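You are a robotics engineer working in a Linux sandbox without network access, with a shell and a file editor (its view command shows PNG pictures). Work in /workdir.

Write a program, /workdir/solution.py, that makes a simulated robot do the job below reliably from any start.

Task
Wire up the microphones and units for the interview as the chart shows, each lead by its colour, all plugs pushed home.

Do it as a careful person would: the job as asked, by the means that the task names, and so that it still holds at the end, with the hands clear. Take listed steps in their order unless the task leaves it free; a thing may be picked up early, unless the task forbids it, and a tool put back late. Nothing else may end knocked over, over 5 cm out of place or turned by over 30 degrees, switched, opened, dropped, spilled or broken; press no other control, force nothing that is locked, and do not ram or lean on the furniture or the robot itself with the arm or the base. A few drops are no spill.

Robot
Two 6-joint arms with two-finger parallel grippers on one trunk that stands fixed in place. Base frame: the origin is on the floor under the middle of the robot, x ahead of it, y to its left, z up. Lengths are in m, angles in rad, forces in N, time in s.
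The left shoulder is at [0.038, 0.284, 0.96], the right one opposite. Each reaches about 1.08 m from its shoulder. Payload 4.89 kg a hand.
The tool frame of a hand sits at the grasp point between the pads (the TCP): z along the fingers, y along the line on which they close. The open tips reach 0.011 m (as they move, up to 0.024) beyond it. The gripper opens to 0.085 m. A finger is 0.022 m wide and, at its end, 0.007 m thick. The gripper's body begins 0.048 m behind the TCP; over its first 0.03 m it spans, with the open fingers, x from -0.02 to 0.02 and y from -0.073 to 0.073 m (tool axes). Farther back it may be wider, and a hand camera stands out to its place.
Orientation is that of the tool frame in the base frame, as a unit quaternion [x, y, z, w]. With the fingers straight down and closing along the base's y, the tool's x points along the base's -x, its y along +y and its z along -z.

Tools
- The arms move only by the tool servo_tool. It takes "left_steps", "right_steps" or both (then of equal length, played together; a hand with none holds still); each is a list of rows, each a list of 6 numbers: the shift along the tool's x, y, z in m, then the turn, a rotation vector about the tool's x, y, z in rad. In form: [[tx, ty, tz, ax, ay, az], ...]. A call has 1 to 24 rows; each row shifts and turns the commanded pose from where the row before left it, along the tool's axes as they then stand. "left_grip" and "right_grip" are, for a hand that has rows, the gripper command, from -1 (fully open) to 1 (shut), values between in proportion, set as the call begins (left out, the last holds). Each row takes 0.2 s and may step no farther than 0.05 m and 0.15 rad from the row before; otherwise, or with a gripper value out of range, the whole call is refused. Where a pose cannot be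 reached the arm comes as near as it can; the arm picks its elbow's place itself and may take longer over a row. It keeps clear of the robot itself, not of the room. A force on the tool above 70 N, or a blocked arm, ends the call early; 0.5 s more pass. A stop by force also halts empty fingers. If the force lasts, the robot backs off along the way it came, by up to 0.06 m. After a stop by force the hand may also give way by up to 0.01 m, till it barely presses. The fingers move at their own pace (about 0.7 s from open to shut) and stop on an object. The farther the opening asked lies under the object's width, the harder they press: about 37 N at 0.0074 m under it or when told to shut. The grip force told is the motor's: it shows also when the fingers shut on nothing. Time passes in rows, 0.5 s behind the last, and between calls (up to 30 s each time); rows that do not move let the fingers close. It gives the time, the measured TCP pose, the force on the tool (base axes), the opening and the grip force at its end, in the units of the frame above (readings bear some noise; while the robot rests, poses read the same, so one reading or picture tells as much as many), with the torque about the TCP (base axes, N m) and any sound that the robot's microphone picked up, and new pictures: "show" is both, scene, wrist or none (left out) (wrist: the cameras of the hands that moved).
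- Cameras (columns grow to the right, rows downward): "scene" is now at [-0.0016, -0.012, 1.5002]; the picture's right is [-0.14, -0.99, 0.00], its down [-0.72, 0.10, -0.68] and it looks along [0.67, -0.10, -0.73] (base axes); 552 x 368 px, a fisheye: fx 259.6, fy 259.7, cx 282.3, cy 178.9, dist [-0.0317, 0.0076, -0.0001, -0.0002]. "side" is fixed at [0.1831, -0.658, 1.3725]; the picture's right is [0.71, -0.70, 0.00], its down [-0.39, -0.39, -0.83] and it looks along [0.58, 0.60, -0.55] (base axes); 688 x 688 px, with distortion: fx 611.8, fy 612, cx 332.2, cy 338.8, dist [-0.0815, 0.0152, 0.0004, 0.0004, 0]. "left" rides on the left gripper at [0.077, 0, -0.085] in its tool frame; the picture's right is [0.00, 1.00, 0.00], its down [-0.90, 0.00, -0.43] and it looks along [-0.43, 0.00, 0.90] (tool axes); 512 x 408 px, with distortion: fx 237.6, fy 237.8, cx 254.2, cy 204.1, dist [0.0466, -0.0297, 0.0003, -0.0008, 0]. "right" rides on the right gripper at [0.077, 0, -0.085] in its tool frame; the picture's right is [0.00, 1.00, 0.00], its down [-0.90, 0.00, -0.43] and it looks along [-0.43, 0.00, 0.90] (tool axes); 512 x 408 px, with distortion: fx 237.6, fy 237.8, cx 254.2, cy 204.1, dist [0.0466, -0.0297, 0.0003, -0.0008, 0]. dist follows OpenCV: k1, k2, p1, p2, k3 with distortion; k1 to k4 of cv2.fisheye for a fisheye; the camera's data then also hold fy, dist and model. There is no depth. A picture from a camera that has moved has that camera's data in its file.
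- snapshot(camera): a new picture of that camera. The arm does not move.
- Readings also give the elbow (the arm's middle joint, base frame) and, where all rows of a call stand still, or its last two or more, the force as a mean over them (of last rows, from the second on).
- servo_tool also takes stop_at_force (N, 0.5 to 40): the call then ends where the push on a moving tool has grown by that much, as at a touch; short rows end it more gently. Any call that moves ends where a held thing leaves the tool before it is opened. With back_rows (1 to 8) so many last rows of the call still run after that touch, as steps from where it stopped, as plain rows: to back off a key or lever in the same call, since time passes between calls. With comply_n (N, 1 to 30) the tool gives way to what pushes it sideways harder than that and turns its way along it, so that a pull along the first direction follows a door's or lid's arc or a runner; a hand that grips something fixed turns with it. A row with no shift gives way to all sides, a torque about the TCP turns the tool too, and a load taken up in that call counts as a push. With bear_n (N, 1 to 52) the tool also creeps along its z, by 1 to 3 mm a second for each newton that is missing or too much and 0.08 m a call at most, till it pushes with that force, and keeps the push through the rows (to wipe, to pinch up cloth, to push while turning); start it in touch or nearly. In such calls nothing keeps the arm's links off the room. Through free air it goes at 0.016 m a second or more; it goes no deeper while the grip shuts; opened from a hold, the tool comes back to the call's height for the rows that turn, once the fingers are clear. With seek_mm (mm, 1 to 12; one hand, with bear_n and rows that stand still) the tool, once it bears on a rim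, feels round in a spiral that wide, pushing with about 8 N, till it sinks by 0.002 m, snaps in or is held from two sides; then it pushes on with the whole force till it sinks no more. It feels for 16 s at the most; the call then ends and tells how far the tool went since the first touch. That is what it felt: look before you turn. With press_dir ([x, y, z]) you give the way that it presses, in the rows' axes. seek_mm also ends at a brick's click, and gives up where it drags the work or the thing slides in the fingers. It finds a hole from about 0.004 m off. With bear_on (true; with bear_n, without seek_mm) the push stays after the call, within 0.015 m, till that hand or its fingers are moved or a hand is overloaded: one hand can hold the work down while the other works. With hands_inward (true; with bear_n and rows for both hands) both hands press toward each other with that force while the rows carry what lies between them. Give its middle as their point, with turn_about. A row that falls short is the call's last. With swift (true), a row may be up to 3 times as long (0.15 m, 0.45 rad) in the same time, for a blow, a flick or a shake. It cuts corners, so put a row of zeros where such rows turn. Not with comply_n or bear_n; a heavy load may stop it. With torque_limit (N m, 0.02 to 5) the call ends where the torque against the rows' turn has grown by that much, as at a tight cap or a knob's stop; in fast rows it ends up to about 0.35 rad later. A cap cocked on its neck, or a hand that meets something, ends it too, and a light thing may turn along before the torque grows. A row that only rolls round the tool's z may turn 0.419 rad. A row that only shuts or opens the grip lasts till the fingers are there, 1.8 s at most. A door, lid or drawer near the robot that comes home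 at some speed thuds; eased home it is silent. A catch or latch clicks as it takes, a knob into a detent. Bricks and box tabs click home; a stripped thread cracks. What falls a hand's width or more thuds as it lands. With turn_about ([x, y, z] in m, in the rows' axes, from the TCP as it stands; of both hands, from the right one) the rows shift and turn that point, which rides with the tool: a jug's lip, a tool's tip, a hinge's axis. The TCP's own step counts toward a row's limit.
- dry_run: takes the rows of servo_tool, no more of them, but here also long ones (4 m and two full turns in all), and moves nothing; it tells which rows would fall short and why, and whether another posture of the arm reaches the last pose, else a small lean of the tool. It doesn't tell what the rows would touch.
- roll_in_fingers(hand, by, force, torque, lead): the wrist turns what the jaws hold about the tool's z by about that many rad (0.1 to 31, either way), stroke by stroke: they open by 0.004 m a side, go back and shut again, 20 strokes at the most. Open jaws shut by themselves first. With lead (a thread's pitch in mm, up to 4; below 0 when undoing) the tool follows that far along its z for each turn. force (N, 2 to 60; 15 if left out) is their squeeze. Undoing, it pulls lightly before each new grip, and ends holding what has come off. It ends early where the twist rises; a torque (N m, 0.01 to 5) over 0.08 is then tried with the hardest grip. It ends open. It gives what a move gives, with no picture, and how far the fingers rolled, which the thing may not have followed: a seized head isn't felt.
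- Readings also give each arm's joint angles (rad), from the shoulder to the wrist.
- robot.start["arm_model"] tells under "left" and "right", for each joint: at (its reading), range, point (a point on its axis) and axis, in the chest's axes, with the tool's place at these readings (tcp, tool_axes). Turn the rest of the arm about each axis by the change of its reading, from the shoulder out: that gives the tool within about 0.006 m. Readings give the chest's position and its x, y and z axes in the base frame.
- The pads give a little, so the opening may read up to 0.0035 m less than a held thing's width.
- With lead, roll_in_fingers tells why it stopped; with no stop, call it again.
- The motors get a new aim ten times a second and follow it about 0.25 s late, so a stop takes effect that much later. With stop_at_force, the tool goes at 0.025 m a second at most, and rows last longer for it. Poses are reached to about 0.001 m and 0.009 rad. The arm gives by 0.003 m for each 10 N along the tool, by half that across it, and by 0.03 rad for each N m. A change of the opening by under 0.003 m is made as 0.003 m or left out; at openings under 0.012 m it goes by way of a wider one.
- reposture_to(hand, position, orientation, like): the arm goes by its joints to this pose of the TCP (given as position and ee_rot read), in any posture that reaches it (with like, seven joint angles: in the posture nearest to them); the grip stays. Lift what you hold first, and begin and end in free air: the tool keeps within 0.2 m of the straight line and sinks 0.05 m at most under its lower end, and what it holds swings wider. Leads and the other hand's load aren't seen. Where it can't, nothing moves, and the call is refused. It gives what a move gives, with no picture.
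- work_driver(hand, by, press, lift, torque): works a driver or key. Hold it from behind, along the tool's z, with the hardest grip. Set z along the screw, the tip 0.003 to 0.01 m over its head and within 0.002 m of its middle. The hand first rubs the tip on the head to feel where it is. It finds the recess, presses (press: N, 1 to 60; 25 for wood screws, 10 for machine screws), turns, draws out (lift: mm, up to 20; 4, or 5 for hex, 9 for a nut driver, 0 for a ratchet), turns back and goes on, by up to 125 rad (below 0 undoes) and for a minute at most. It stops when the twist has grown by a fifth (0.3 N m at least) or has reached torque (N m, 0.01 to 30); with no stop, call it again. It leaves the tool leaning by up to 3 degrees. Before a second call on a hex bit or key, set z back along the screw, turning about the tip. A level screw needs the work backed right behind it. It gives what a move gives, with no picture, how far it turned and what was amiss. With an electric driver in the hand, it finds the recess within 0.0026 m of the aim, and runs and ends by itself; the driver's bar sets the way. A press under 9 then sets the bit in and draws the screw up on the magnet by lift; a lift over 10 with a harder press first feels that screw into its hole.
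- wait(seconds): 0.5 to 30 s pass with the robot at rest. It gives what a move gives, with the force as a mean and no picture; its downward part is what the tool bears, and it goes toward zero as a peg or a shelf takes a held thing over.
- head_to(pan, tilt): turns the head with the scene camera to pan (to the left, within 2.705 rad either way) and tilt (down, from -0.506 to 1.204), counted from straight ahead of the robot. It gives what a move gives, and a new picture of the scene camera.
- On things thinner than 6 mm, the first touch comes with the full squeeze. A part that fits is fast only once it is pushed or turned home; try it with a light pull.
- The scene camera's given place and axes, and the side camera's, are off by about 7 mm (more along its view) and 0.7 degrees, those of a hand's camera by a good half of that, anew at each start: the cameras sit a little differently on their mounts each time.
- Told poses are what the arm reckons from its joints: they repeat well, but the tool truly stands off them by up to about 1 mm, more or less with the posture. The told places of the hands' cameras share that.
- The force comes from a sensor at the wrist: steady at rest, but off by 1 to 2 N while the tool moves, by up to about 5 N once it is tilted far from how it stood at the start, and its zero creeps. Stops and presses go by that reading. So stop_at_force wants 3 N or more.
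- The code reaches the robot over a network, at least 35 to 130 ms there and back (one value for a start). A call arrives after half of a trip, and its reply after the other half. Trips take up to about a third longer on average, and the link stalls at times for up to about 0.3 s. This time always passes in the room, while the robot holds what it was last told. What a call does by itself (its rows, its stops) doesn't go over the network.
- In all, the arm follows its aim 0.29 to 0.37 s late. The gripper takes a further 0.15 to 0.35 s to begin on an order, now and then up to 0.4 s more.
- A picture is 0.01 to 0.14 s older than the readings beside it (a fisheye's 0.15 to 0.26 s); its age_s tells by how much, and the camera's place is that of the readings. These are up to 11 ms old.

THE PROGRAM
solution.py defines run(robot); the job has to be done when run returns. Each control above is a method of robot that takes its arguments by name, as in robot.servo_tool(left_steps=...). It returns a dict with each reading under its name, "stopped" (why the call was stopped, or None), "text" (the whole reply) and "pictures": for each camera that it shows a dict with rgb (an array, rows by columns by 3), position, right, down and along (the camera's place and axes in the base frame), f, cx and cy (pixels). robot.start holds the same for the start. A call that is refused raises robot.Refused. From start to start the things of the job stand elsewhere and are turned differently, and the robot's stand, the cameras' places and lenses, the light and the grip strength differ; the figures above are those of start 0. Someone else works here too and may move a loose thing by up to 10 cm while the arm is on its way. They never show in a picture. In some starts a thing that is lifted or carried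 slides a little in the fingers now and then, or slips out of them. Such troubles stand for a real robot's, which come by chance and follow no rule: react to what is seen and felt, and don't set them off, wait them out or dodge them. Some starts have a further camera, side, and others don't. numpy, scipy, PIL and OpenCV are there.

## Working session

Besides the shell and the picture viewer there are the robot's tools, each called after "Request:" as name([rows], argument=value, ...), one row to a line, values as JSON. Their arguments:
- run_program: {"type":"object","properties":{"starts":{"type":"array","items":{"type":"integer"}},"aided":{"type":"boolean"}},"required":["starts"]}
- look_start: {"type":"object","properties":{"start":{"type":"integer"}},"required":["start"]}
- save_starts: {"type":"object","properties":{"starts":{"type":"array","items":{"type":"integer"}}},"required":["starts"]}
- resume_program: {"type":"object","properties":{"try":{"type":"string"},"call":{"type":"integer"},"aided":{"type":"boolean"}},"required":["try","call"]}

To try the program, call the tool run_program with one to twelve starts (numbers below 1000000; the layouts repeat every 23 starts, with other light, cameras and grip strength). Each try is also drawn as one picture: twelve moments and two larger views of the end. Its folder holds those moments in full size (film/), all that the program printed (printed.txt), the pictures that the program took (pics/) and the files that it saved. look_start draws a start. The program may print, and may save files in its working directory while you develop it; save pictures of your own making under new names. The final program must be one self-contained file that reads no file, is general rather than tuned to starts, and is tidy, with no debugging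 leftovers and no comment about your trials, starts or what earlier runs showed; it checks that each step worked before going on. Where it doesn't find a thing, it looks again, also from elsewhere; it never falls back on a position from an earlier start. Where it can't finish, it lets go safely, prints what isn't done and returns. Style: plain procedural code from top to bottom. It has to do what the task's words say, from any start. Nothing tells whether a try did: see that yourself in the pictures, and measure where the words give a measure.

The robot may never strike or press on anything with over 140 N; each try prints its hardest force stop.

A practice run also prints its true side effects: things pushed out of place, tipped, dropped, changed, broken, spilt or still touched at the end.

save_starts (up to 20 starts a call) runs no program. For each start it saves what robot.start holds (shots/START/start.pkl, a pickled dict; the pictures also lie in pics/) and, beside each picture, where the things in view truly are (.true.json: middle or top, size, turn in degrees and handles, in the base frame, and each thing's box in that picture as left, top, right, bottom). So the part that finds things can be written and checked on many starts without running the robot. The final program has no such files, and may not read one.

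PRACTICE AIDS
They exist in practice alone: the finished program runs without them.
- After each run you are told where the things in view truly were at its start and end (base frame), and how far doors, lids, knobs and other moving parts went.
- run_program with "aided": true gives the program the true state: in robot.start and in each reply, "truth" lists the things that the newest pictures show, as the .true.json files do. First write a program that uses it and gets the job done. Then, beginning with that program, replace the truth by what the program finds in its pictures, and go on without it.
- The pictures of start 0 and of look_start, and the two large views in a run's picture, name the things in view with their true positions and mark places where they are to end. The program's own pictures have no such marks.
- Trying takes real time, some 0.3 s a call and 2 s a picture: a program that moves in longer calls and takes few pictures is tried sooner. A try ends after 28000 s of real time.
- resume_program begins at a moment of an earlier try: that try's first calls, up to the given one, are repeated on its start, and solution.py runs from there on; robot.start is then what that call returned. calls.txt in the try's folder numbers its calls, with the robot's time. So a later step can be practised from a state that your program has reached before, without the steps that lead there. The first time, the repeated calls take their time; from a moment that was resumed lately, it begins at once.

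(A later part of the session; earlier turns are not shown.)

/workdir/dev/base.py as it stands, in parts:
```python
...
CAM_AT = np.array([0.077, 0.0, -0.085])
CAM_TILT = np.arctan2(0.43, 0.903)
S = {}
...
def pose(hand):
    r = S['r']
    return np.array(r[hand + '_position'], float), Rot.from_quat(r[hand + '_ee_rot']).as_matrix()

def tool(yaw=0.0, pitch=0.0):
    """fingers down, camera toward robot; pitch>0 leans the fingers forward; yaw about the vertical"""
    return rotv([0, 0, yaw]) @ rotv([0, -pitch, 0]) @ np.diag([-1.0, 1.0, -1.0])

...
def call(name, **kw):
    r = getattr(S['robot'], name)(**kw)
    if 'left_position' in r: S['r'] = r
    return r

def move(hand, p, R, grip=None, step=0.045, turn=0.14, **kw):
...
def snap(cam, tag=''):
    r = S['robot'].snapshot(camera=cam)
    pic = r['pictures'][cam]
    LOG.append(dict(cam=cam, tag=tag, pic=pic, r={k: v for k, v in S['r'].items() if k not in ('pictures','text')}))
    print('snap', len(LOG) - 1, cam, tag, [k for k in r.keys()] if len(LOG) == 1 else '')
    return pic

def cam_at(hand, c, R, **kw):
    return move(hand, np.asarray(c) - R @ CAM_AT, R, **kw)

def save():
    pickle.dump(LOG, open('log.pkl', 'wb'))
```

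```bash
cd /workdir && ls runs/003_start0 runs/003_start0/pics && cat > dev/mont.py <<'EOF'
import sys, pickle, cv2, numpy as np
def mont(ims, cols, out, scale=1.0, gamma=1.0):
    ims=[cv2.resize(i,None,fx=scale,fy=scale,interpolation=cv2.INTER_CUBIC if scale>1 else cv2.INTER_AREA) for i in ims]
    h=max(i.shape[0] for i in ims); w=max(i.shape[1] for i in ims)
    rows=(len(ims)+cols-1)//cols
    M=np.zeros((rows*h,cols*w,3),np.uint8)
    for k,i in enumerate(ims):
        M[k//cols*h:k//cols*h+i.shape[0],k%cols*w:k%cols*w+i.shape[1]]=i
    if gamma!=1: M=(255*(M/255.)**gamma).astype(np.uint8)
    cv2.imwrite(out,M[:,:,::-1])
if __name__=='__main__':
    L=pickle.load(open(sys.argv[1]+'/log.pkl','rb'))
    idx=[int(x) for x in sys.argv[2].split(',')]
    ims=[]
    for i in idx:
        im=L[i]['pic']['rgb'].copy()
        if L[i]['cam'] in('left','right'): im=np.ascontiguousarray(im[::-1,::-1])
        cv2.putText(im,str(i),(3,14),0,0.5,(255,255,0),1)
        ims.append(im)
    mont(ims,int(sys.argv[3]),'/workdir/tmp/m.png',float(sys.argv[4]),0.7)
EOF
python3 dev/mont.py runs/003_start0 0,1,2,4 2 1.8
```

```text
runs/003_start0:
calls.txt
film
film.png
log.pkl
pics
printed.txt
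solution.py

runs/003_start0/pics:
000_left.json
000_left.png
000_right.json
000_right.png
000_scene.json
000_scene.png
000_side.json
000_side.png
002_left.json
002_left.png
004_left.json
004_left.png
007_left.json
007_left.png
009_left.json
009_left.png
011_left.json
011_left.png
013_left.json
013_left.png
017_left.json
017_left.png
018_side.json
018_side.png
020_left.json
020_left.png
024_right.json
024_right.png
026_right.json
026_right.png
029_right.json
029_right.png
031_right.json
031_right.png
032_side.json
032_side.png
033_scene.json
033_scene.png
```

View /workdir/tmp/m.png

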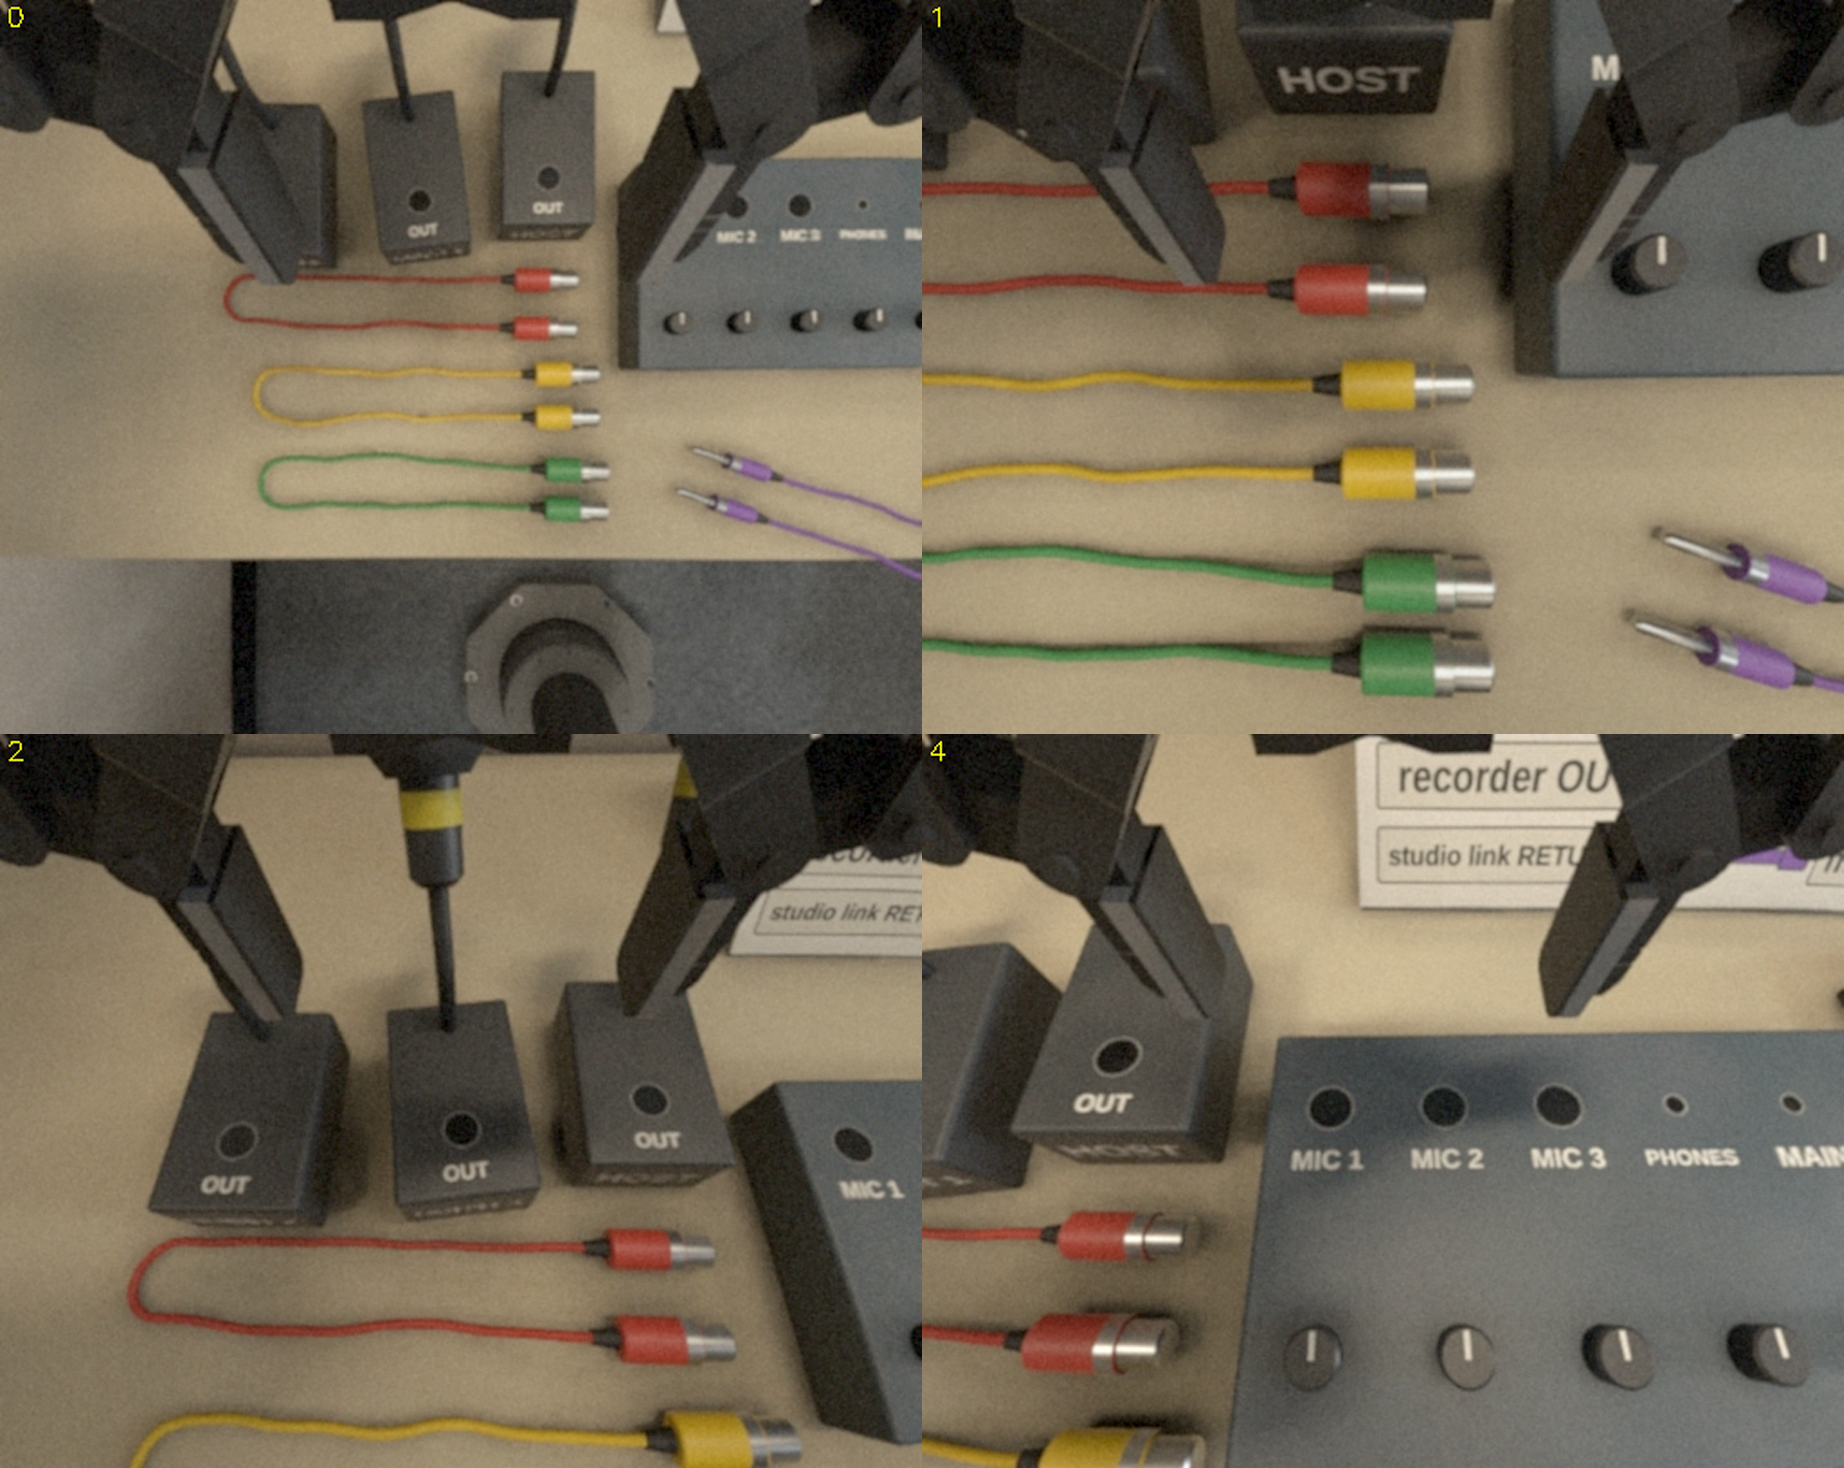

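```bash
cd /workdir && python3 dev/mont.py runs/003_start0 8,9,10,11 2 1.8
```

```text
(no output)
```

View /workdir/tmp/m.png

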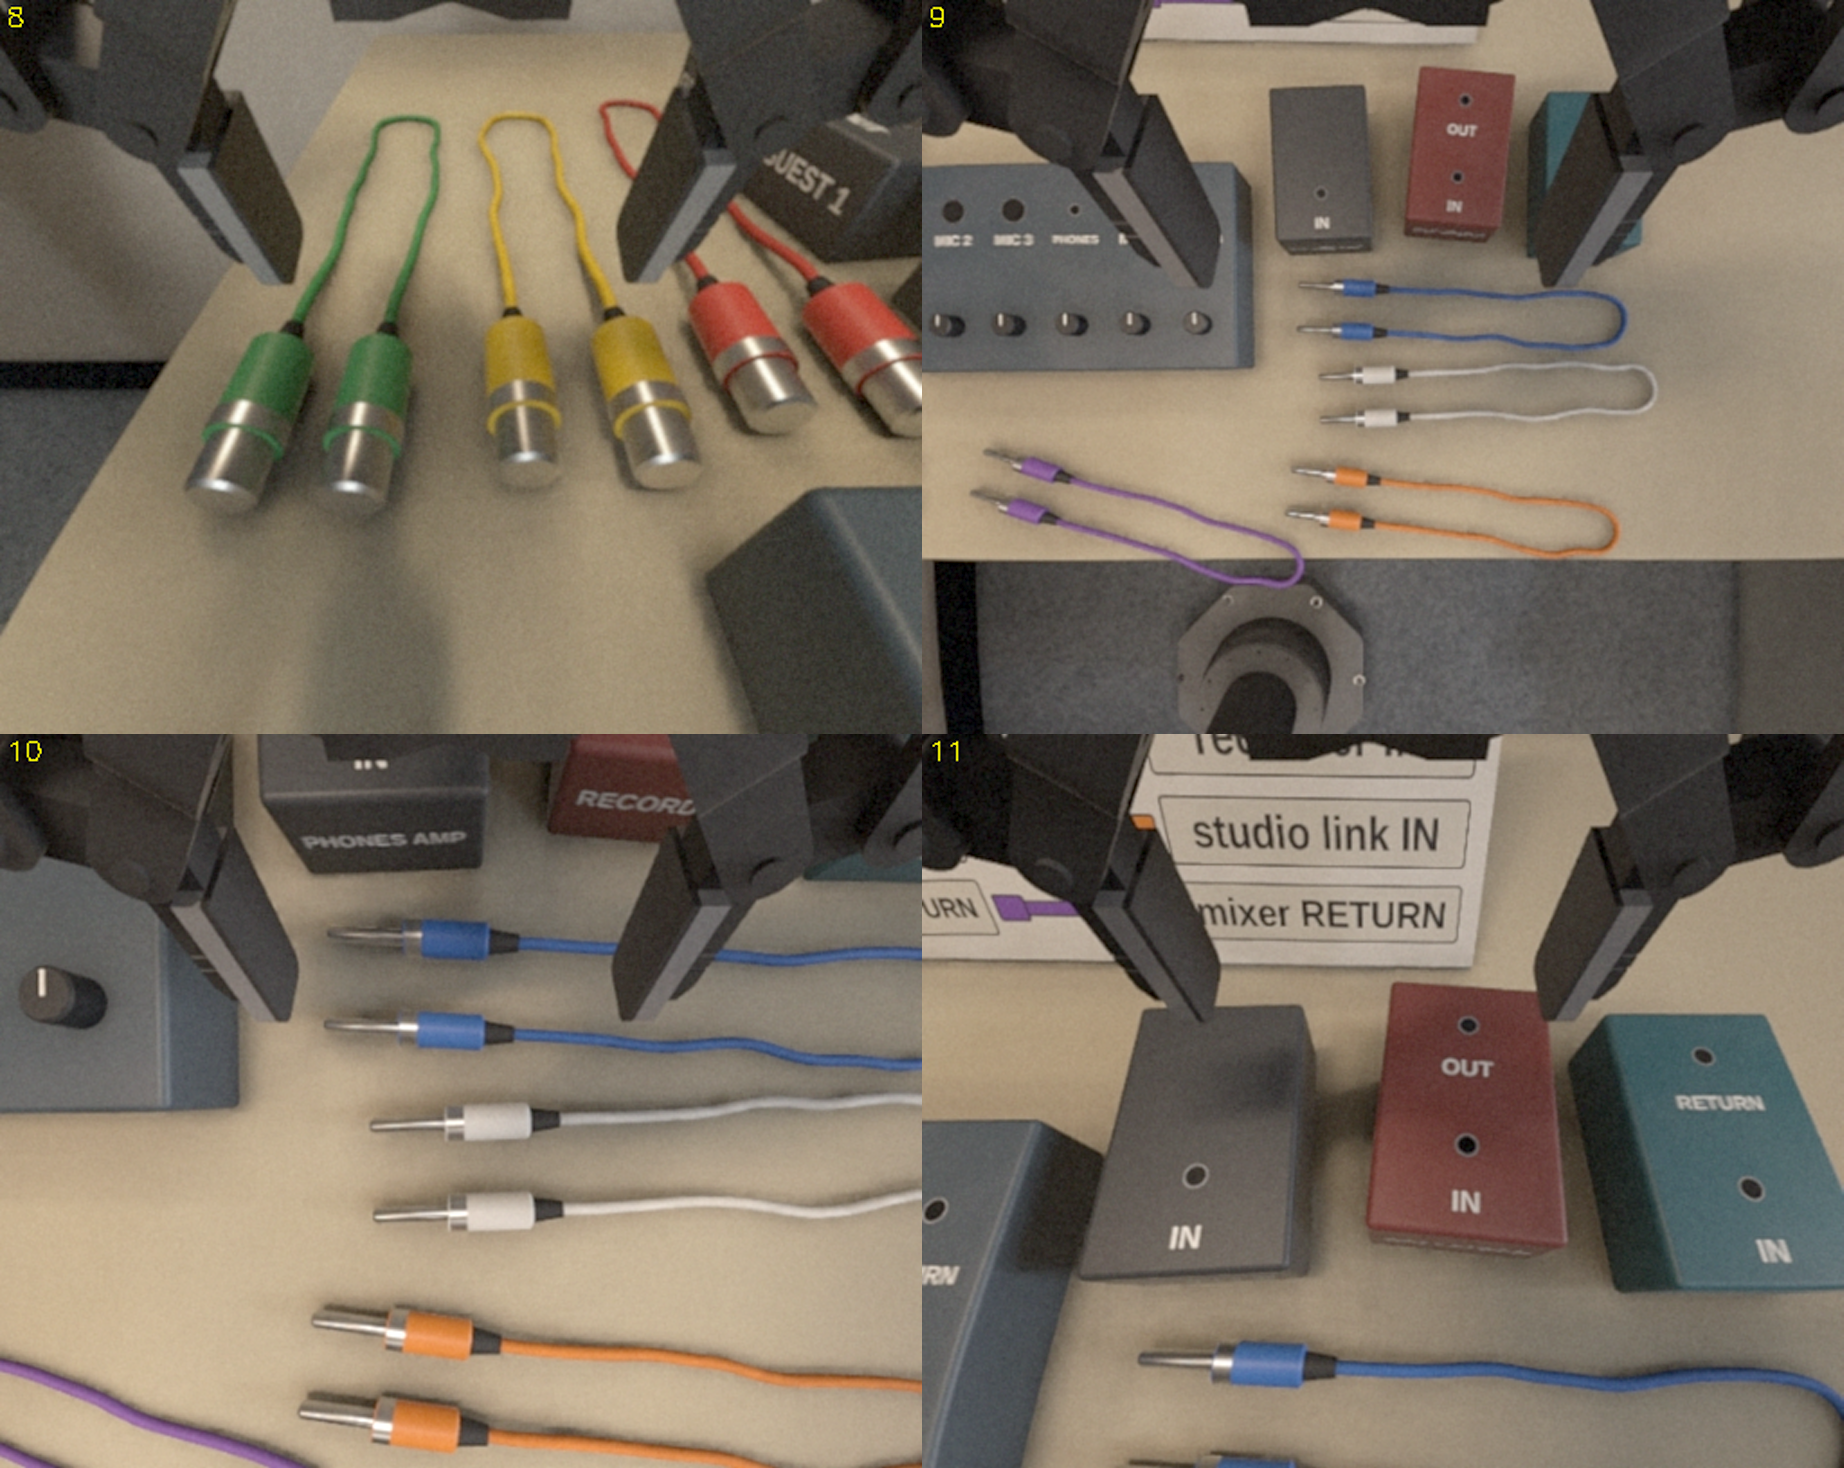

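View /workdir/runs/003_start0/pics/032_side.png

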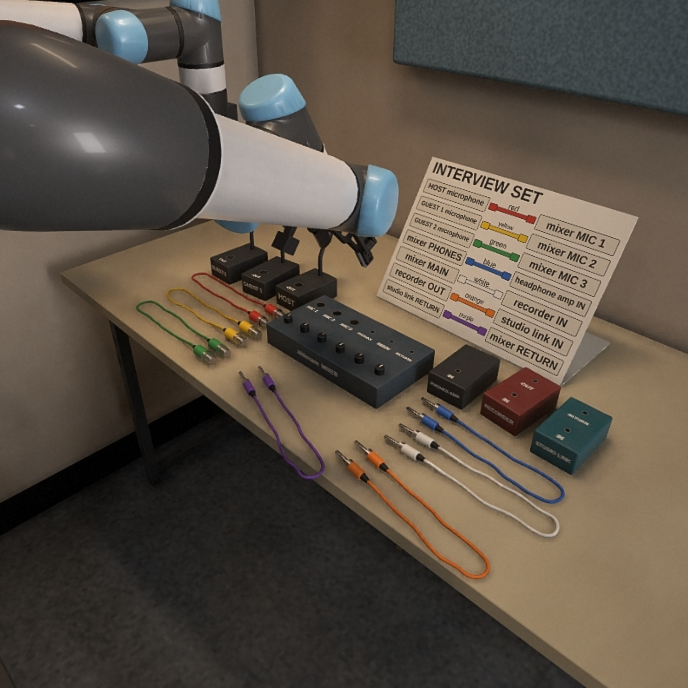

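```bash
cd /workdir && cat > dev/ba0.py <<'EOF'
import sys, pickle, cv2, numpy as np
from scipy.spatial.transform import Rotation as Rot
from scipy.optimize import least_squares
np.set_printoptions(precision=4, suppress=True, linewidth=160)
L=pickle.load(open(sys.argv[1]+'/log.pkl','rb'))
for e in L:
    h=e['cam']
    if h not in('left','right'): continue
    p=np.array(e['r'][h+'_position']); R=Rot.from_quat(e['r'][h+'_ee_rot']).as_matrix()
    pic=e['pic']; C=np.c_[pic['right'],pic['down'],pic['along']]
    print(h, e['r'][h+'_ee_rot'], R.T@(pic['position']-p), (R.T@C)[:,2],(R.T@C)[:,0], pic['age_s'])
EOF
python3 dev/ba0.py runs/003_start0; cat runs/003_start0/calls.txt | head -8; head -c 600 runs/003_start0/printed.txt
```

```text
left [0.0, 0.975, 0.002, -0.221] [ 0.0767  0.0002 -0.0849] [-0.4307 -0.001   0.9025] [-0.0004  1.      0.0009] 0.052
left [0.002, 0.975, -0.002, -0.221] [ 0.076   0.0005 -0.0841] [-0.4299  0.0006  0.9029] [0.0014 1.     0.    ] 0.046
left [-0.001, 1.0, 0.0, 0.001] [ 0.0767  0.0001 -0.0848] [-0.4336  0.0011  0.9011] [-0.0002  1.     -0.0014] 0.041
left [0.0, 1.0, 0.001, 0.0] [ 0.0761  0.0007 -0.0847] [-0.4286 -0.0007  0.9034] [0.0018 1.     0.0016] 0.045
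left [-0.001, 1.0, -0.001, -0.001] [ 0.0765  0.0001 -0.0837] [-0.4296  0.0008  0.9029] [-0.     1.    -0.001] 0.042
left [-0.002, 0.995, -0.001, 0.103] [ 0.0767  0.0002 -0.085 ] [-0.4296  0.0002  0.9031] [-0.0016  1.     -0.0009] 0.048
left [0.707, -0.707, -0.001, 0.001] [ 0.077  -0.0003 -0.0839] [-0.4308  0.0016  0.9024] [ 0.0002  1.     -0.0017] 0.045
left [0.7, -0.699, -0.105, -0.105] [ 0.0774 -0.0002 -0.0841] [-0.4325  0.0003  0.9016] [ 0.0004  1.     -0.0002] 0.051
right [-0.001, 0.975, 0.001, -0.221] [ 0.0766  0.0013 -0.0845] [-0.4305 -0.0013  0.9026] [-0.0013  1.      0.0008] 0.023
right [-0.001, 0.975, 0.0, -0.222] [ 0.0772  0.0006 -0.0847] [-0.4316  0.0006  0.9021] [-0.0006  1.     -0.0009] 0.051
right [0.001, 1.0, -0.002, 0.002] [ 0.0769  0.0009 -0.0849] [-0.4302  0.0005  0.9027] [ 0.0011  1.     -0.    ] 0.023
right [0.003, 0.969, 0.001, 0.248] [ 0.0769  0.0012 -0.0851] [-0.4302  0.002   0.9027] [ 0.0008  1.     -0.0019] 0.026
1 2.4 s servo_tool
2 2.5 s snapshot
3 4.2 s servo_tool
4 4.3 s snapshot
5 5.8 s servo_tool
6 5.9 s snapshot
7 7.9 s servo_tool
8 8.0 s snapshot
move left [0.793  0.22   0.9902] err [-0.1  0.  -1.1] [ 0.22  0.08 -0.05] t 2.4 F [0.7, 0.6, 0.1] gap 0.0851 [0.079, 1.121, 0.0, 0.178, 0.853, 1.539, 0.072]
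snap 0 left over left ['stopped', 'text', 'taken', 'pictures']
move left [0.793  0.15   0.8102] err [-0.4 -1.7  1.3] [-0.27  0.08 -0.17] t 4.2 F [0.7, -0.1, 0.5] gap 0.0851 [0.161, 1.169, 0.0, 0.539, 1.267, 1.499, 0.14]
snap 1 left plugs 
move left [0.877 0.25  0.895] err [-0.2  1.4 -0.2] [ 0.   -0.11  0.11] t 5.8 F [-0.5, -0.2, -0.6] gap 0.0851 [0.042, 0.923, 0.0, 0.852, 1.778, 1.571, 0.044]
snap 2 left mics 
move left [0.857 0.    0.895]
```

```bash
cd /workdir
cat > dev/e2.py <<'EOF'
def still(hand, n=2, **kw):
    return call('servo_tool', **{hand + '_steps': [[0.0]*6]*n}, **kw)

def look_at(hand, target, dist, yaw, pitch, tag=''):
    R = tool(yaw, pitch)
    along = R @ np.array([-np.sin(CAM_TILT), 0, np.cos(CAM_TILT)])
    cam_at(hand, np.array(target) - dist * along, R)
    still(hand, 3)
    p, R1 = pose(hand)
    print('   settled', np.round(1000*(p + R1 @ CAM_AT - (np.array(target) - dist * along)), 1))
    snap(hand, tag)

def run(robot):
    S['robot'] = robot; S['r'] = robot.start
    try:
        for hand, s in (('left', 1), ('right', -1)):
            T = [0.86, -0.03, 0.78]
            for dist, yaw, pitch in [(0.3, 0, 0), (0.2, 0, 0), (0.2, 0.7, 0), (0.2, -0.7, 0), (0.2, -1.4*s, 0), (0.2, 0, 0.5), (0.2, 0.6, 0.45), (0.2, -0.6, 0.45), (0.17, 0, -0.3), (0.14, 0, 0.1)]:
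                look_at(hand, T, dist, yaw, pitch)
            move(hand, [0.65, 0.3*s, 1.05], tool())
    finally:
        save()
EOF
cat dev/base.py dev/e2.py > solution.py
```

```text
(no output)
```

Request:
run_program(starts=[0])

```text
start 0: the program ran to its end; ended at 79 s after 62 calls; force stops 0; side effects: none; picture: runs/004_start0/film.png
truly, at the start (base frame, m): red patch lead middle [0.812, 0.305, 0.744]; red microphone plug middle [0.789, 0.163, 0.75], turned 179.0 degrees; red microphone plug middle [0.827, 0.162, 0.75], turned -1.0 degrees; yellow patch lead middle [0.735, 0.288, 0.744]; yellow microphone plug middle [0.718, 0.146, 0.75], turned 0.0 degrees; yellow microphone plug middle [0.752, 0.146, 0.75], turned -180.0 degrees; green patch lead middle [0.663, 0.281, 0.744]; green microphone plug middle [0.644, 0.139, 0.75], turned -1.0 degrees; green microphone plug middle [0.675, 0.138, 0.75], turned 179.0 degrees; blue patch lead middle [0.799, -0.383, 0.743]; blue jack plug middle [0.788, -0.246, 0.747], turned -3.0 degrees; blue jack plug middle [0.823, -0.248, 0.747], turned 176.0 degrees; white patch lead middle [0.739, -0.401, 0.743]; white jack plug middle [0.717, -0.265, 0.747], turned -179.0 degrees; white jack plug middle [0.752, -0.263, 0.747], turned 2.0 degrees; orange patch lead middle [0.635, -0.374, 0.743]
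truly, at the end (base frame, m): red patch lead middle [0.812, 0.305, 0.744]; red microphone plug middle [0.789, 0.163, 0.75], turned 179.0 degrees; red microphone plug middle [0.827, 0.162, 0.75], turned -1.0 degrees; yellow patch lead middle [0.735, 0.288, 0.744]; yellow microphone plug middle [0.718, 0.146, 0.75], turned 0.0 degrees; yellow microphone plug middle [0.752, 0.146, 0.75], turned -180.0 degrees; green patch lead middle [0.663, 0.281, 0.744]; green microphone plug middle [0.644, 0.139, 0.75], turned -1.0 degrees; green microphone plug middle [0.675, 0.138, 0.75], turned 179.0 degrees; blue patch lead middle [0.799, -0.383, 0.743]; blue jack plug middle [0.788, -0.246, 0.747], turned -3.0 degrees; blue jack plug middle [0.823, -0.248, 0.747], turned 176.0 degrees; white patch lead middle [0.739, -0.401, 0.743]; white jack plug middle [0.717, -0.265, 0.747], turned -179.0 degrees; white jack plug middle [0.752, -0.263, 0.747], turned 2.0 degrees; orange patch lead middle [0.635, -0.374, 0.743]
.4 F [-0.1, 0.4, 0.0] gap 0.0851 [0.372, 1.286, 0.0, 0.346, 1.719, 1.609, 0.368]
   settled [-0.3  0.   0.5]
snap 9 left  
move left [0.65 0.3  1.05] err [-1.  -0.2 -0.9] [-0.23 -0.23  0.23] t 39.7 F [0.0, 0.6, -0.3] gap 0.0851 [-0.024, 0.241, 0.0, 1.539, 1.785, 1.567, -0.021]
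move right [ 0.808  -0.03    0.9659] err [-1.1  0.3 -0.2] [-0.11  0.11  0.  ] t 42.0 F [-0.6, -0.6, -0.2] gap 0.0851 [0.321, 0.93, 0.0, 0.656, 1.585, 1.573, 0.323]
   settled [-1.  -0.1 -0.5]
snap 10 right  
move right [ 0.851  -0.03    0.8756] err [ 0.6 -0.1  1.2] [0. 0. 0.] t 44.7 F [-0.6, 0.1, 1.3] gap 0.0851 [0.305, 1.115, 0.0, 0.529, 1.642, 1.571, 0.304]
   settled [0.7 0.2 0.7]
snap 11 right  
move right [ 0.8531 -0.0358  0.8756] err [0.1 0.1 0.2] [0.11 0.04 0.03] t 47.8 F [-0.2, -0.5, 0.1] gap 0.0851 [0.298, 1.108, 0.0, 0.545, 1.653, 1.569, -0.401]
   settled [0.2 0.  0.2]
snap 12 right  
move right [ 0.8531 -0.0242  0.8756] err [ 0.3 -0.3  0. ] [-0.11  0.04  0.12] t 52.1 F [0.5, -0.2, 0.3] gap 0.0851 [0.311, 1.134, 0.0, 0.492, 1.625, 1.573, 1.009]
   settled [ 0.4 -0.2 -0. ]
snap 13 right  
move right [ 0.8585 -0.0389  0.8756] err [-0.1  0.2  0.2] [ 0.16 -0.01 -0.03] t 57.4 F [-0.4, 0.2, 0.4] gap 0.0851 [0.293, 1.124, 0.0, 0.513, 1.637, 1.569, -1.107]
   settled [-0.4 -0.   0. ]
snap 14 right  
move right [ 0.8063 -0.03    0.8596] err [-0.5 -0.2  0.3] [-0.11 -0.17 -0.03] t 61.7 F [0.9, -0.9, -0.6] gap 0.0851 [0.374, 0.833, 0.0, 1.332, 2.635, 1.751, 0.33]
   settled [-0.4 -0.2  0.1]
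snap 15 right  
move right [ 0.819  -0.058   0.8621] err [ 0.2 -0.6 -0.4] [ 0.24  0.09 -0.05] t 64.8 F [0.5, -0.6, 0.6] gap 0.0851 [0.237, 0.806, 0.0, 1.349, 2.581, 1.412, -0.325]
   settled [ 0.1 -0.8 -0.8]
snap 16 right  
move right [ 0.819  -0.002   0.8621] err [-0.   0.2 -0.4] [-0.04 -0.1   0.  ] t 68.8 F [-0.1, -1.0, 0.0] gap 0.0851 [0.456, 0.972, 0.0, 0.976, 2.183, 1.96, 1.007]
   settled [-0.4 -0.2 -0.5]
snap 17 right  
move right [ 0.884  -0.03    0.8443] err [-22.1   9.2   5.2] [ -4.14 -13.81 -10.43] t 72.4 F [-0.8, -0.2, 0.3] gap 0.0851 [0.316, 1.347, 0.0, 0.112, 1.388, 1.587, 0.508]
   settled [-43.7  27.1  -9.6]
snap 18 right  
move right [ 0.8726 -0.03    0.8229] err [ 0.1 -0.4  0.6] [ 0.01  0.46 -0.23] t 75.1 F [0.1, -0.8, 0.6] gap 0.0851 [0.305, 1.147, 0.0, 0.627, 1.862, 1.599, 0.307]
   settled [0.6 0.1 1. ]
snap 19 right  
move right [ 0.65 -0.3   1.05] err [-1.4  0.2 -0.4] [ 0.   -0.34  0.  ] t 79.2 F [-0.3, -0.4, -0.2] gap 0.0851 [-0.023, 0.239, 0.0, 1.541, 1.787, 1.571, -0.023]
```

```bash
cd /workdir && cut -c1-150 runs/004_start0/printed.txt | head -32; python3 dev/mont.py runs/004_start0 0,1,2,3,4,5,6,7,8,9,11,19 4 0.9
```

```text
move left [ 0.808  -0.03    0.9659] err [-0.5 -0.1  0.4] [0. 0. 0.] t 3.4 F [-0.1, 0.4, -0.2] gap 0.0851 [0.387, 1.07, 0.0, 0.387, 1.457, 1.569, 0.387
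   settled [-0.5 -0.1  0.4]
snap 0 left  ['stopped', 'text', 'taken', 'pictures']
move left [ 0.851  -0.03    0.8756] err [ 0.2 -0.5  0.7] [-0.11  0.    0.  ] t 7.0 F [-0.2, -0.3, 0.2] gap 0.0851 [0.37, 1.33, 0.0, 0.094, 1.426, 1.56
   settled [ 0.3 -0.6  0.1]
snap 1 left  
move left [ 0.8531 -0.0358  0.8756] err [-1.9  0.9 -0.3] [-0.07 -0.15  0.13] t 10.2 F [-0.1, 0.5, -0.4] gap 0.0851 [0.375, 1.368, 0.0, 0.021, 1.393, 1
   settled [-2.   1.1 -0.4]
snap 2 left  
move left [ 0.8531 -0.0242  0.8756] err [ 1.9 -0.3 -0.5] [-0.04 -0.11  0.12] t 14.7 F [-0.3, -0.3, -0.1] gap 0.0851 [0.361, 1.33, 0.0, 0.098, 1.429, 1
   settled [ 1.3 -0.6 -0.5]
snap 3 left  
move left [ 0.8585 -0.0211  0.8756] err [-0.7  0.8  0. ] [-0.16 -0.01 -0.38] t 18.1 F [-0.7, -0.2, -0.3] gap 0.0851 [0.356, 1.339, 0.0, 0.079, 1.419, 
   settled [-0.3  1.  -0.3]
snap 4 left  
move left [ 0.8063 -0.03    0.8596] err [ 0.9 -0.5  0.8] [ 0.11 -0.06  0.03] t 22.6 F [0.5, 0.2, 0.0] gap 0.0851 [0.447, 0.904, 0.0, 1.187, 2.548, 1.7
   settled [ 1.  -1.1  0.7]
snap 5 left  
move left [ 0.819  -0.058   0.8621] err [-0.9  0.3 -0.6] [0.15 0.32 0.03] t 25.7 F [0.1, 0.7, -1.1] gap 0.0851 [0.518, 1.075, 0.0, 0.759, 2.037, 1.972
   settled [-0.8  0.4 -0.3]
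snap 6 left  
move left [ 0.819  -0.002   0.8621] err [ 0.1 -0.1  0.7] [ 0.03 -0.23  0.04] t 29.6 F [-0.4, -1.3, -0.1] gap 0.0851 [0.319, 0.862, 0.0, 1.239, 2.541, 
   settled [-0.1 -0.5  0.1]
snap 7 left  
move left [ 0.884  -0.03    0.8443] err [-24.5  10.7   5.5] [ -4.91 -15.05 -11.72] t 32.9 F [0.1, 0.5, 0.3] gap 0.0851 [0.339, 1.365, 0.0, 0.087, 1.42
   settled [-47.7  31.4 -10.9]
snap 8 left  
move left [ 0.8726 -0.03    0.8229] err [-0.7  0.2  0.1] [ 0.23  0.34 -0.1 ] t 35.4 F [-0.1, 0.4, 0.0] gap 0.0851 [0.372, 1.286, 0.0, 0.346, 1.719, 1.
   settled [-0.3  0.   0.5]
snap 9 left  
move left [0.65 0.3  1.05] err [-1.  -0.2 -0.9] [-0.23 -0.23  0.23] t 39.7 F [0.0, 0.6, -0.3] gap 0.0851 [-0.024, 0.241, 0.0, 1.539, 1.785, 1.567, -0.
move right [ 0.808  -0.03    0.9659] err [-1.1  0.3 -0.2] [-0.11  0.11  0.  ] t 42.0 F [-0.6, -0.6, -0.2] gap 0.0851 [0.321, 0.93, 0.0, 0.656, 1.585, 
```

View /workdir/tmp/m.png

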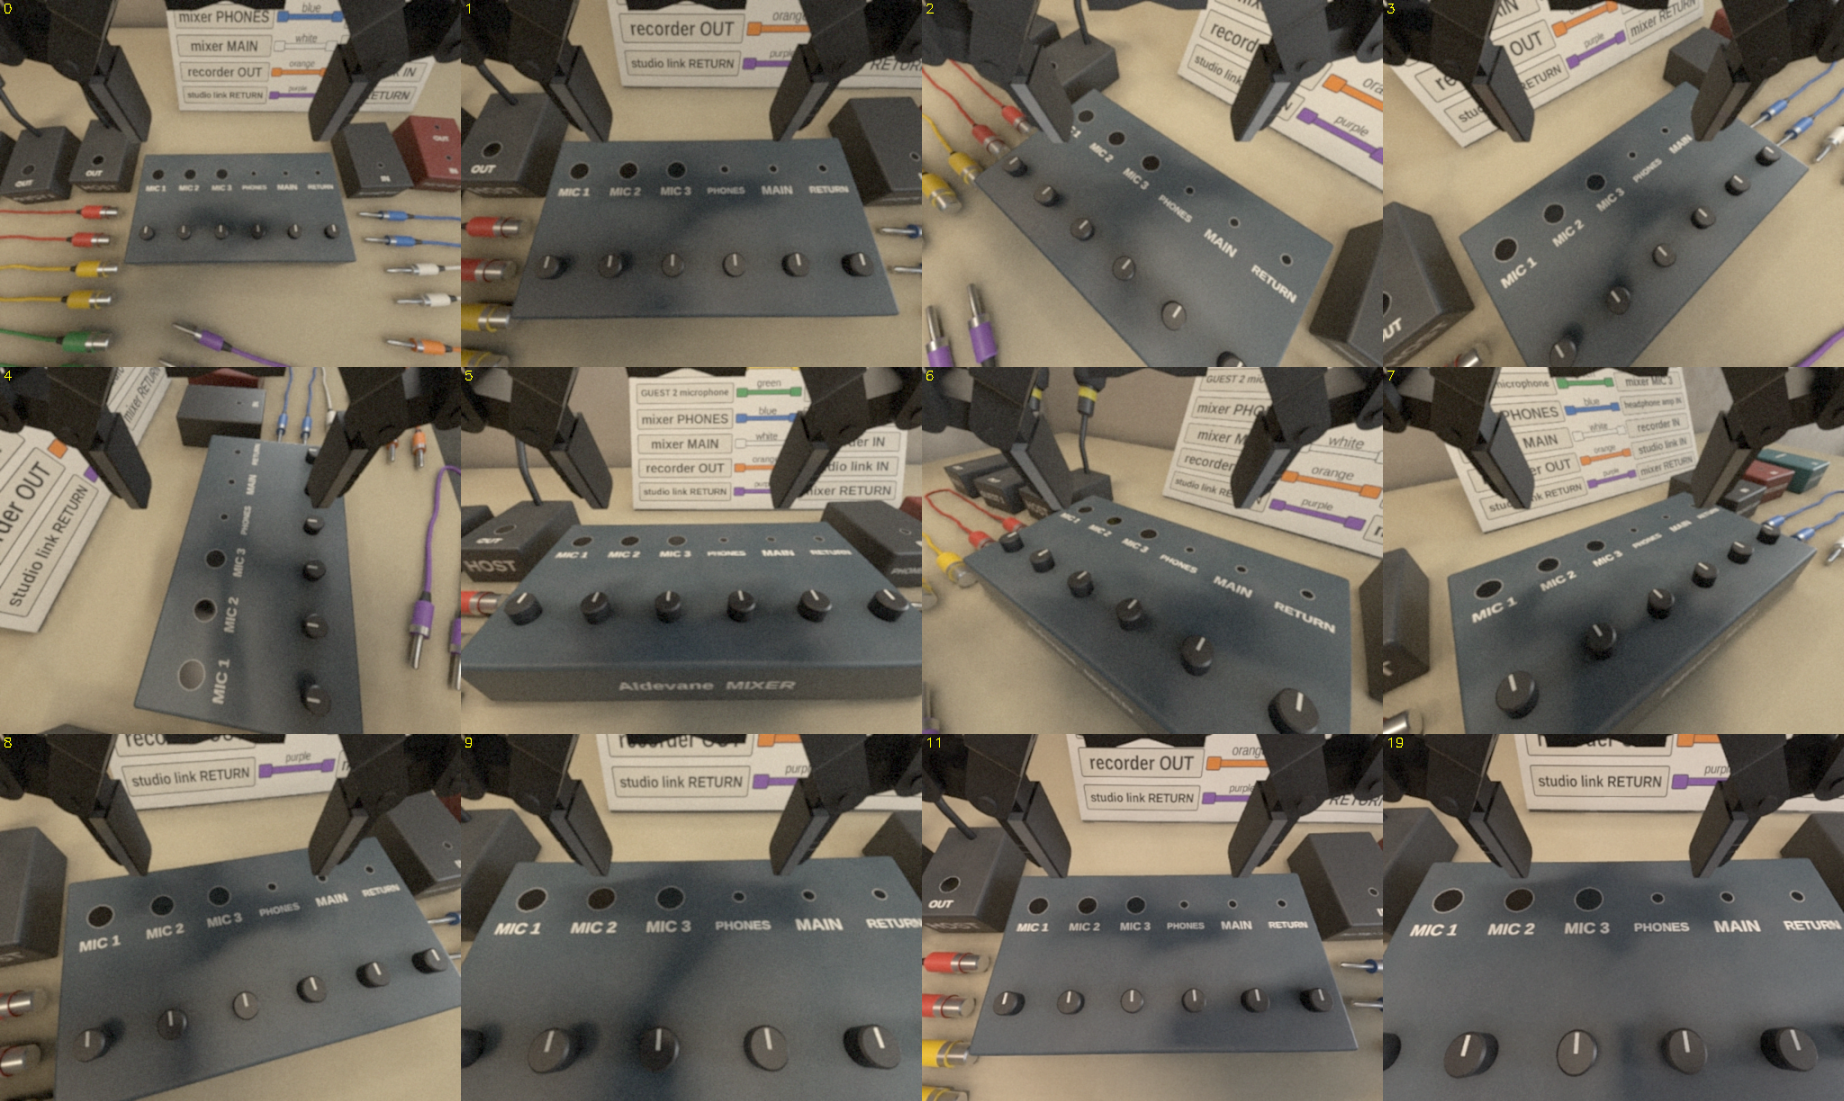

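```bash
cd /workdir && cat > dev/cam0.py <<'EOF'
import sys, pickle, cv2, numpy as np
from scipy.spatial.transform import Rotation as Rot
from scipy.optimize import least_squares
np.set_printoptions(precision=4, suppress=True, linewidth=160)
def rotv(v): return Rot.from_rotvec(v).as_matrix()
def campose(pic, m=np.zeros(6)):
    C=np.c_[pic['right'],pic['down'],pic['along']]
    u,_,vt=np.linalg.svd(C); C=u@vt
    return np.array(pic['position'])+C@m[:3], C@rotv(m[3:])
def project(pic, P, m=np.zeros(6)):
    c,C=campose(pic,m)
    Q=(np.asarray(P)-c)@C
    z=np.maximum(Q[...,2],1e-3)
    x,y=np.clip(Q[...,0]/z,-1.6,1.6),np.clip(Q[...,1]/z,-1.6,1.6)
    k1,k2,p1,p2,k3=pic['dist']
    r2=np.minimum(x*x+y*y,2.3)
    g=1+r2*(k1+r2*(k2+r2*k3))
    return np.stack([pic['f']*(x*g+2*p1*x*y+p2*(r2+2*x*x))+pic['cx'], pic['fy']*(y*g+p1*(r2+2*y*y)+2*p2*x*y)+pic['cy']],-1)
def ray(pic,uv,m=np.zeros(6)):
    K=np.array([[pic['f'],0,pic['cx']],[0,pic['fy'],pic['cy']],[0,0,1]])
    n=cv2.undistortPointsIter(np.asarray(uv,float).reshape(-1,1,2),K,np.array(pic['dist'],float),None,None,(3,30,1e-9)).reshape(-1,2)
    c,C=campose(pic,m)
    d=np.c_[n,np.ones(len(n))]@C.T
    return c,d/np.linalg.norm(d,axis=1)[:,None]
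def onplane(pic,uv,z,m=np.zeros(6)):
    c,d=ray(pic,uv,m); return c+d*((z-c[2])/d[:,2])[:,None]
def ortho(pic,x1,y1,h,w,res,z,m=np.zeros(6),img=None):
    i,j=np.mgrid[:h,:w]
    P=np.stack([x1-i*res,y1-j*res,np.full(i.shape,z)],-1)
    uv=project(pic,P,m).astype(np.float32)
    return cv2.remap(pic['rgb'] if img is None else img,uv[...,0],uv[...,1],cv2.INTER_CUBIC)
def norm(g,s=8):
    g=np.log(g.astype(np.float32)+10); return cv2.GaussianBlur(g,(0,0),1.0)-cv2.GaussianBlur(g,(0,0),s)
def calib(pics,ref,z=0.785,m=np.zeros(6),x1=0.95,y1=0.13,h=200,w=640,res=0.0005):
    for it,rad in enumerate((24,6,4)):
        O=[ortho(p,x1,y1,h,w,res,z,m,p['rgb'].min(2)) for p in pics]
        N=[norm(o) for o in O]
        pts=cv2.goodFeaturesToTrack(np.maximum(N[ref],0),40,0.15,14,blockSize=9).reshape(-1,2).astype(int)
        obs=[];P=[]
        for (j,i) in pts:
            if min(i,j,h-i,w-j)<=14+rad: continue
            T=N[ref][i-12:i+13,j-14:j+15]
            o=[]
            for k,n in enumerate(N):
                s=cv2.matchTemplate(n[i-12-rad:i+13+rad,j-14-rad:j+15+rad],T,cv2.TM_CCOEFF_NORMED)
                a,b=np.unravel_index(s.argmax(),s.shape)
                if s[a,b]<0.8 or min(a,b)==0 or max(a,b)==2*rad: continue
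                da=0.5*(s[a-1,b]-s[a+1,b])/(s[a-1,b]+s[a+1,b]-2*s[a,b]); db=0.5*(s[a,b-1]-s[a,b+1])/(s[a,b-1]+s[a,b+1]-2*s[a,b])
                o.append((len(P),k,*project(pics[k],[x1-(i+a-rad+da)*res,y1-(j+b-rad+db)*res,z],m)))
            if len(o)>=4: obs+=o;P.append([x1-i*res,y1-j*res,z])
        obs=np.array(obs);P=np.array(P);pi=obs[:,0].astype(int);ki=obs[:,1].astype(int)
        def f(v):
            r=np.zeros((len(obs),2));Q=v[6:].reshape(-1,3)
            for k in set(ki): r[ki==k]=project(pics[k],Q[pi[ki==k]],v[:6])-obs[ki==k,2:]
            return r.ravel()
        s=least_squares(f,np.r_[m,P.ravel()],loss='soft_l1',f_scale=0.4,x_scale=0.001)
        m=s.x[:6];P=s.x[6:].reshape(-1,3);z=np.median(P[:,2]);r=s.fun.reshape(-1,2)
        print(len(P),len(obs),m[:3]*1000,np.degrees(m[3:]),z,np.median(np.abs(r)))
    for k in sorted(set(ki)): print(k,(ki==k).sum(),r[ki==k].mean(0),r[ki==k].std(0))
    print(np.sort(P[:,2]))
    return m,z
if __name__=='__main__':
    L=pickle.load(open('runs/004_start0/log.pkl','rb'))
    M={}
    for h in('left','right'):
        pics=[e['pic'] for e in L if e['cam']==h]
        M[h],z=calib(pics,1)
    pickle.dump(M,open('tmp/m0.pkl','wb'))
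EOF
python3 dev/cam0.py
```

```text
1 9 [-2.5736 -0.4825  5.4555] [0.1152 0.5958 0.307 ] 0.7836378278642281 0.02409757441817817
5 47 [-2.3492 -0.6576  4.9168] [0.0695 0.5322 0.2496] 0.7837010430257209 0.08925411217198587
5 47 [-2.3622 -0.6314  4.9261] [0.0737 0.5376 0.2407] 0.783715269988335 0.08758439740311985
0 5 [ 0.0556 -0.1174] [0.0702 0.0586]
1 5 [0.1116 0.0625] [0.0432 0.0279]
2 5 [-0.0067  0.0546] [0.069  0.0891]
3 4 [-0.0983 -0.0529] [0.0613 0.1131]
4 5 [-0.0493 -0.0604] [0.2819 0.2076]
5 5 [-0.0669  0.0846] [0.1248 0.1093]
6 5 [-0.0141 -0.2356] [0.0631 0.1243]
7 4 [0.0353 0.1627] [0.0606 0.0504]
8 4 [-0.1799  0.135 ] [0.1071 0.0686]
9 5 [ 0.1013 -0.0428] [0.1038 0.1138]
[0.7836 0.7837 0.7837 0.7837 0.7838]
1 5 [-0.655  -0.9291  4.2119] [ 0.078  -0.3782  0.1833] 0.7830087700785302 0.12956789359151344
1 4 [-3.6717 -0.1157  3.1045] [ 0.0034 -0.4416  0.342 ] 0.7839004079964725 5.310400297275919e-08
2 10 [-2.5867  1.0111  4.7472] [0.2231 0.1067 0.5595] 0.7843136217524846 0.054139953479520386
0 1 [ 0.0267 -0.0747] [0. 0.]
1 2 [0.0931 0.0892] [0.1223 0.0258]
5 2 [-0.0876 -0.0083] [0.0217 0.0501]
7 1 [0.1094 0.0166] [0. 0.]
8 2 [-0.0971 -0.0469] [0.0653 0.0208]
9 2 [ 0.0313 -0.0077] [0.0019 0.0423]
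[0.7832 0.7854]
```

```bash
cd /workdir && sed -i 's/pts=cv2.goodFeaturesToTrack(np.maximum(N\[ref\],0),40,0.15,14,blockSize=9)/mk=np.zeros((h,w),np.uint8); mk[60:,50:-50]=1; pts=cv2.goodFeaturesToTrack(np.maximum(N[ref],0),40,0.03,14,mask=mk,blockSize=9)/' dev/cam0.py && python3 dev/cam0.py | grep -v '^[0-9] [0-9]* \[' ; cat > dev/g1.py <<'EOF'
from cam0 import *
M=pickle.load(open('tmp/m0.pkl','rb'))
L=pickle.load(open('runs/004_start0/log.pkl','rb'))
L3=pickle.load(open('runs/003_start0/log.pkl','rb'))
def grid(o,x1,y1,res,step=0.02):
    o=(255*(o/255.)**0.7).astype(np.uint8).copy()
    for x in np.arange(np.floor(x1/step)*step,x1-o.shape[0]*res,-step):
        i=int(round((x1-x)/res)); cv2.line(o,(0,i),(8,i),(255,255,0)); cv2.putText(o,'%.2f'%x,(10,i+4),0,0.4,(255,255,0))
        for y in np.arange(np.floor(y1/step)*step,y1-o.shape[1]*res,-step):
            j=int(round((y1-y)/res)); cv2.circle(o,(j,i),1,(255,255,0),-1)
    for y in np.arange(np.floor(y1/step)*step,y1-o.shape[1]*res,-step):
        j=int(round((y1-y)/res)); cv2.putText(o,'%.2f'%y,(j-14,12),0,0.4,(255,255,0))
    return o
if __name__=='__main__':
    a=grid(ortho(L[1]['pic'],0.96,0.14,600,1400,0.00025,0.7838,M['left']),0.96,0.14,0.00025)
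    b=grid(ortho(L3[11]['pic'],1.0,-0.16,640,1400,0.00025,0.7798,M['right']),1.0,-0.16,0.00025)
    cv2.imwrite('tmp/m.png',np.vstack([a,b])[:,:,::-1])
EOF
PYTHONPATH=dev python3 dev/g1.py
```

```text
15 145 [-2.2098 -0.8623  4.9643] [0.0192 0.5075 0.1558] 0.7835231636978618 0.11861236987607526
14 134 [-2.2614 -0.7504  4.9491] [0.0415 0.5228 0.114 ] 0.7836320815474251 0.11808697998633022
[0.7833 0.7833 0.7833 0.7834 0.7835 0.7835 0.7836 0.7836 0.7837 0.7837 0.7837 0.7838 0.7838 0.7838]
10 92 [-2.1792  0.4574  5.7446] [ 0.195   0.0923 -0.3687] 0.7850097708315131 0.1092571031262537
18 177 [-2.1875  0.745   5.8111] [0.2109 0.0878 0.0853] 0.785511309919432 0.10095400157442214
16 157 [-2.2056  0.7071  5.712 ] [0.2104 0.0919 0.1275] 0.7855037411322459 0.08880248221332465
[0.785  0.7853 0.7853 0.7854 0.7854 0.7854 0.7854 0.7855 0.7855 0.7855 0.7855 0.7856 0.7856 0.7857 0.7857 0.7858]Traceback (most recent call last):
  File "/workdir/dev/g1.py", line 1, in <module>
    from cam0 import *
  File "/workdir/dev/cam0.py", line 1, in <module>
    import sys, pickle, cv2, numpy as np
ModuleNotFoundError: No module named 'cv2'
```

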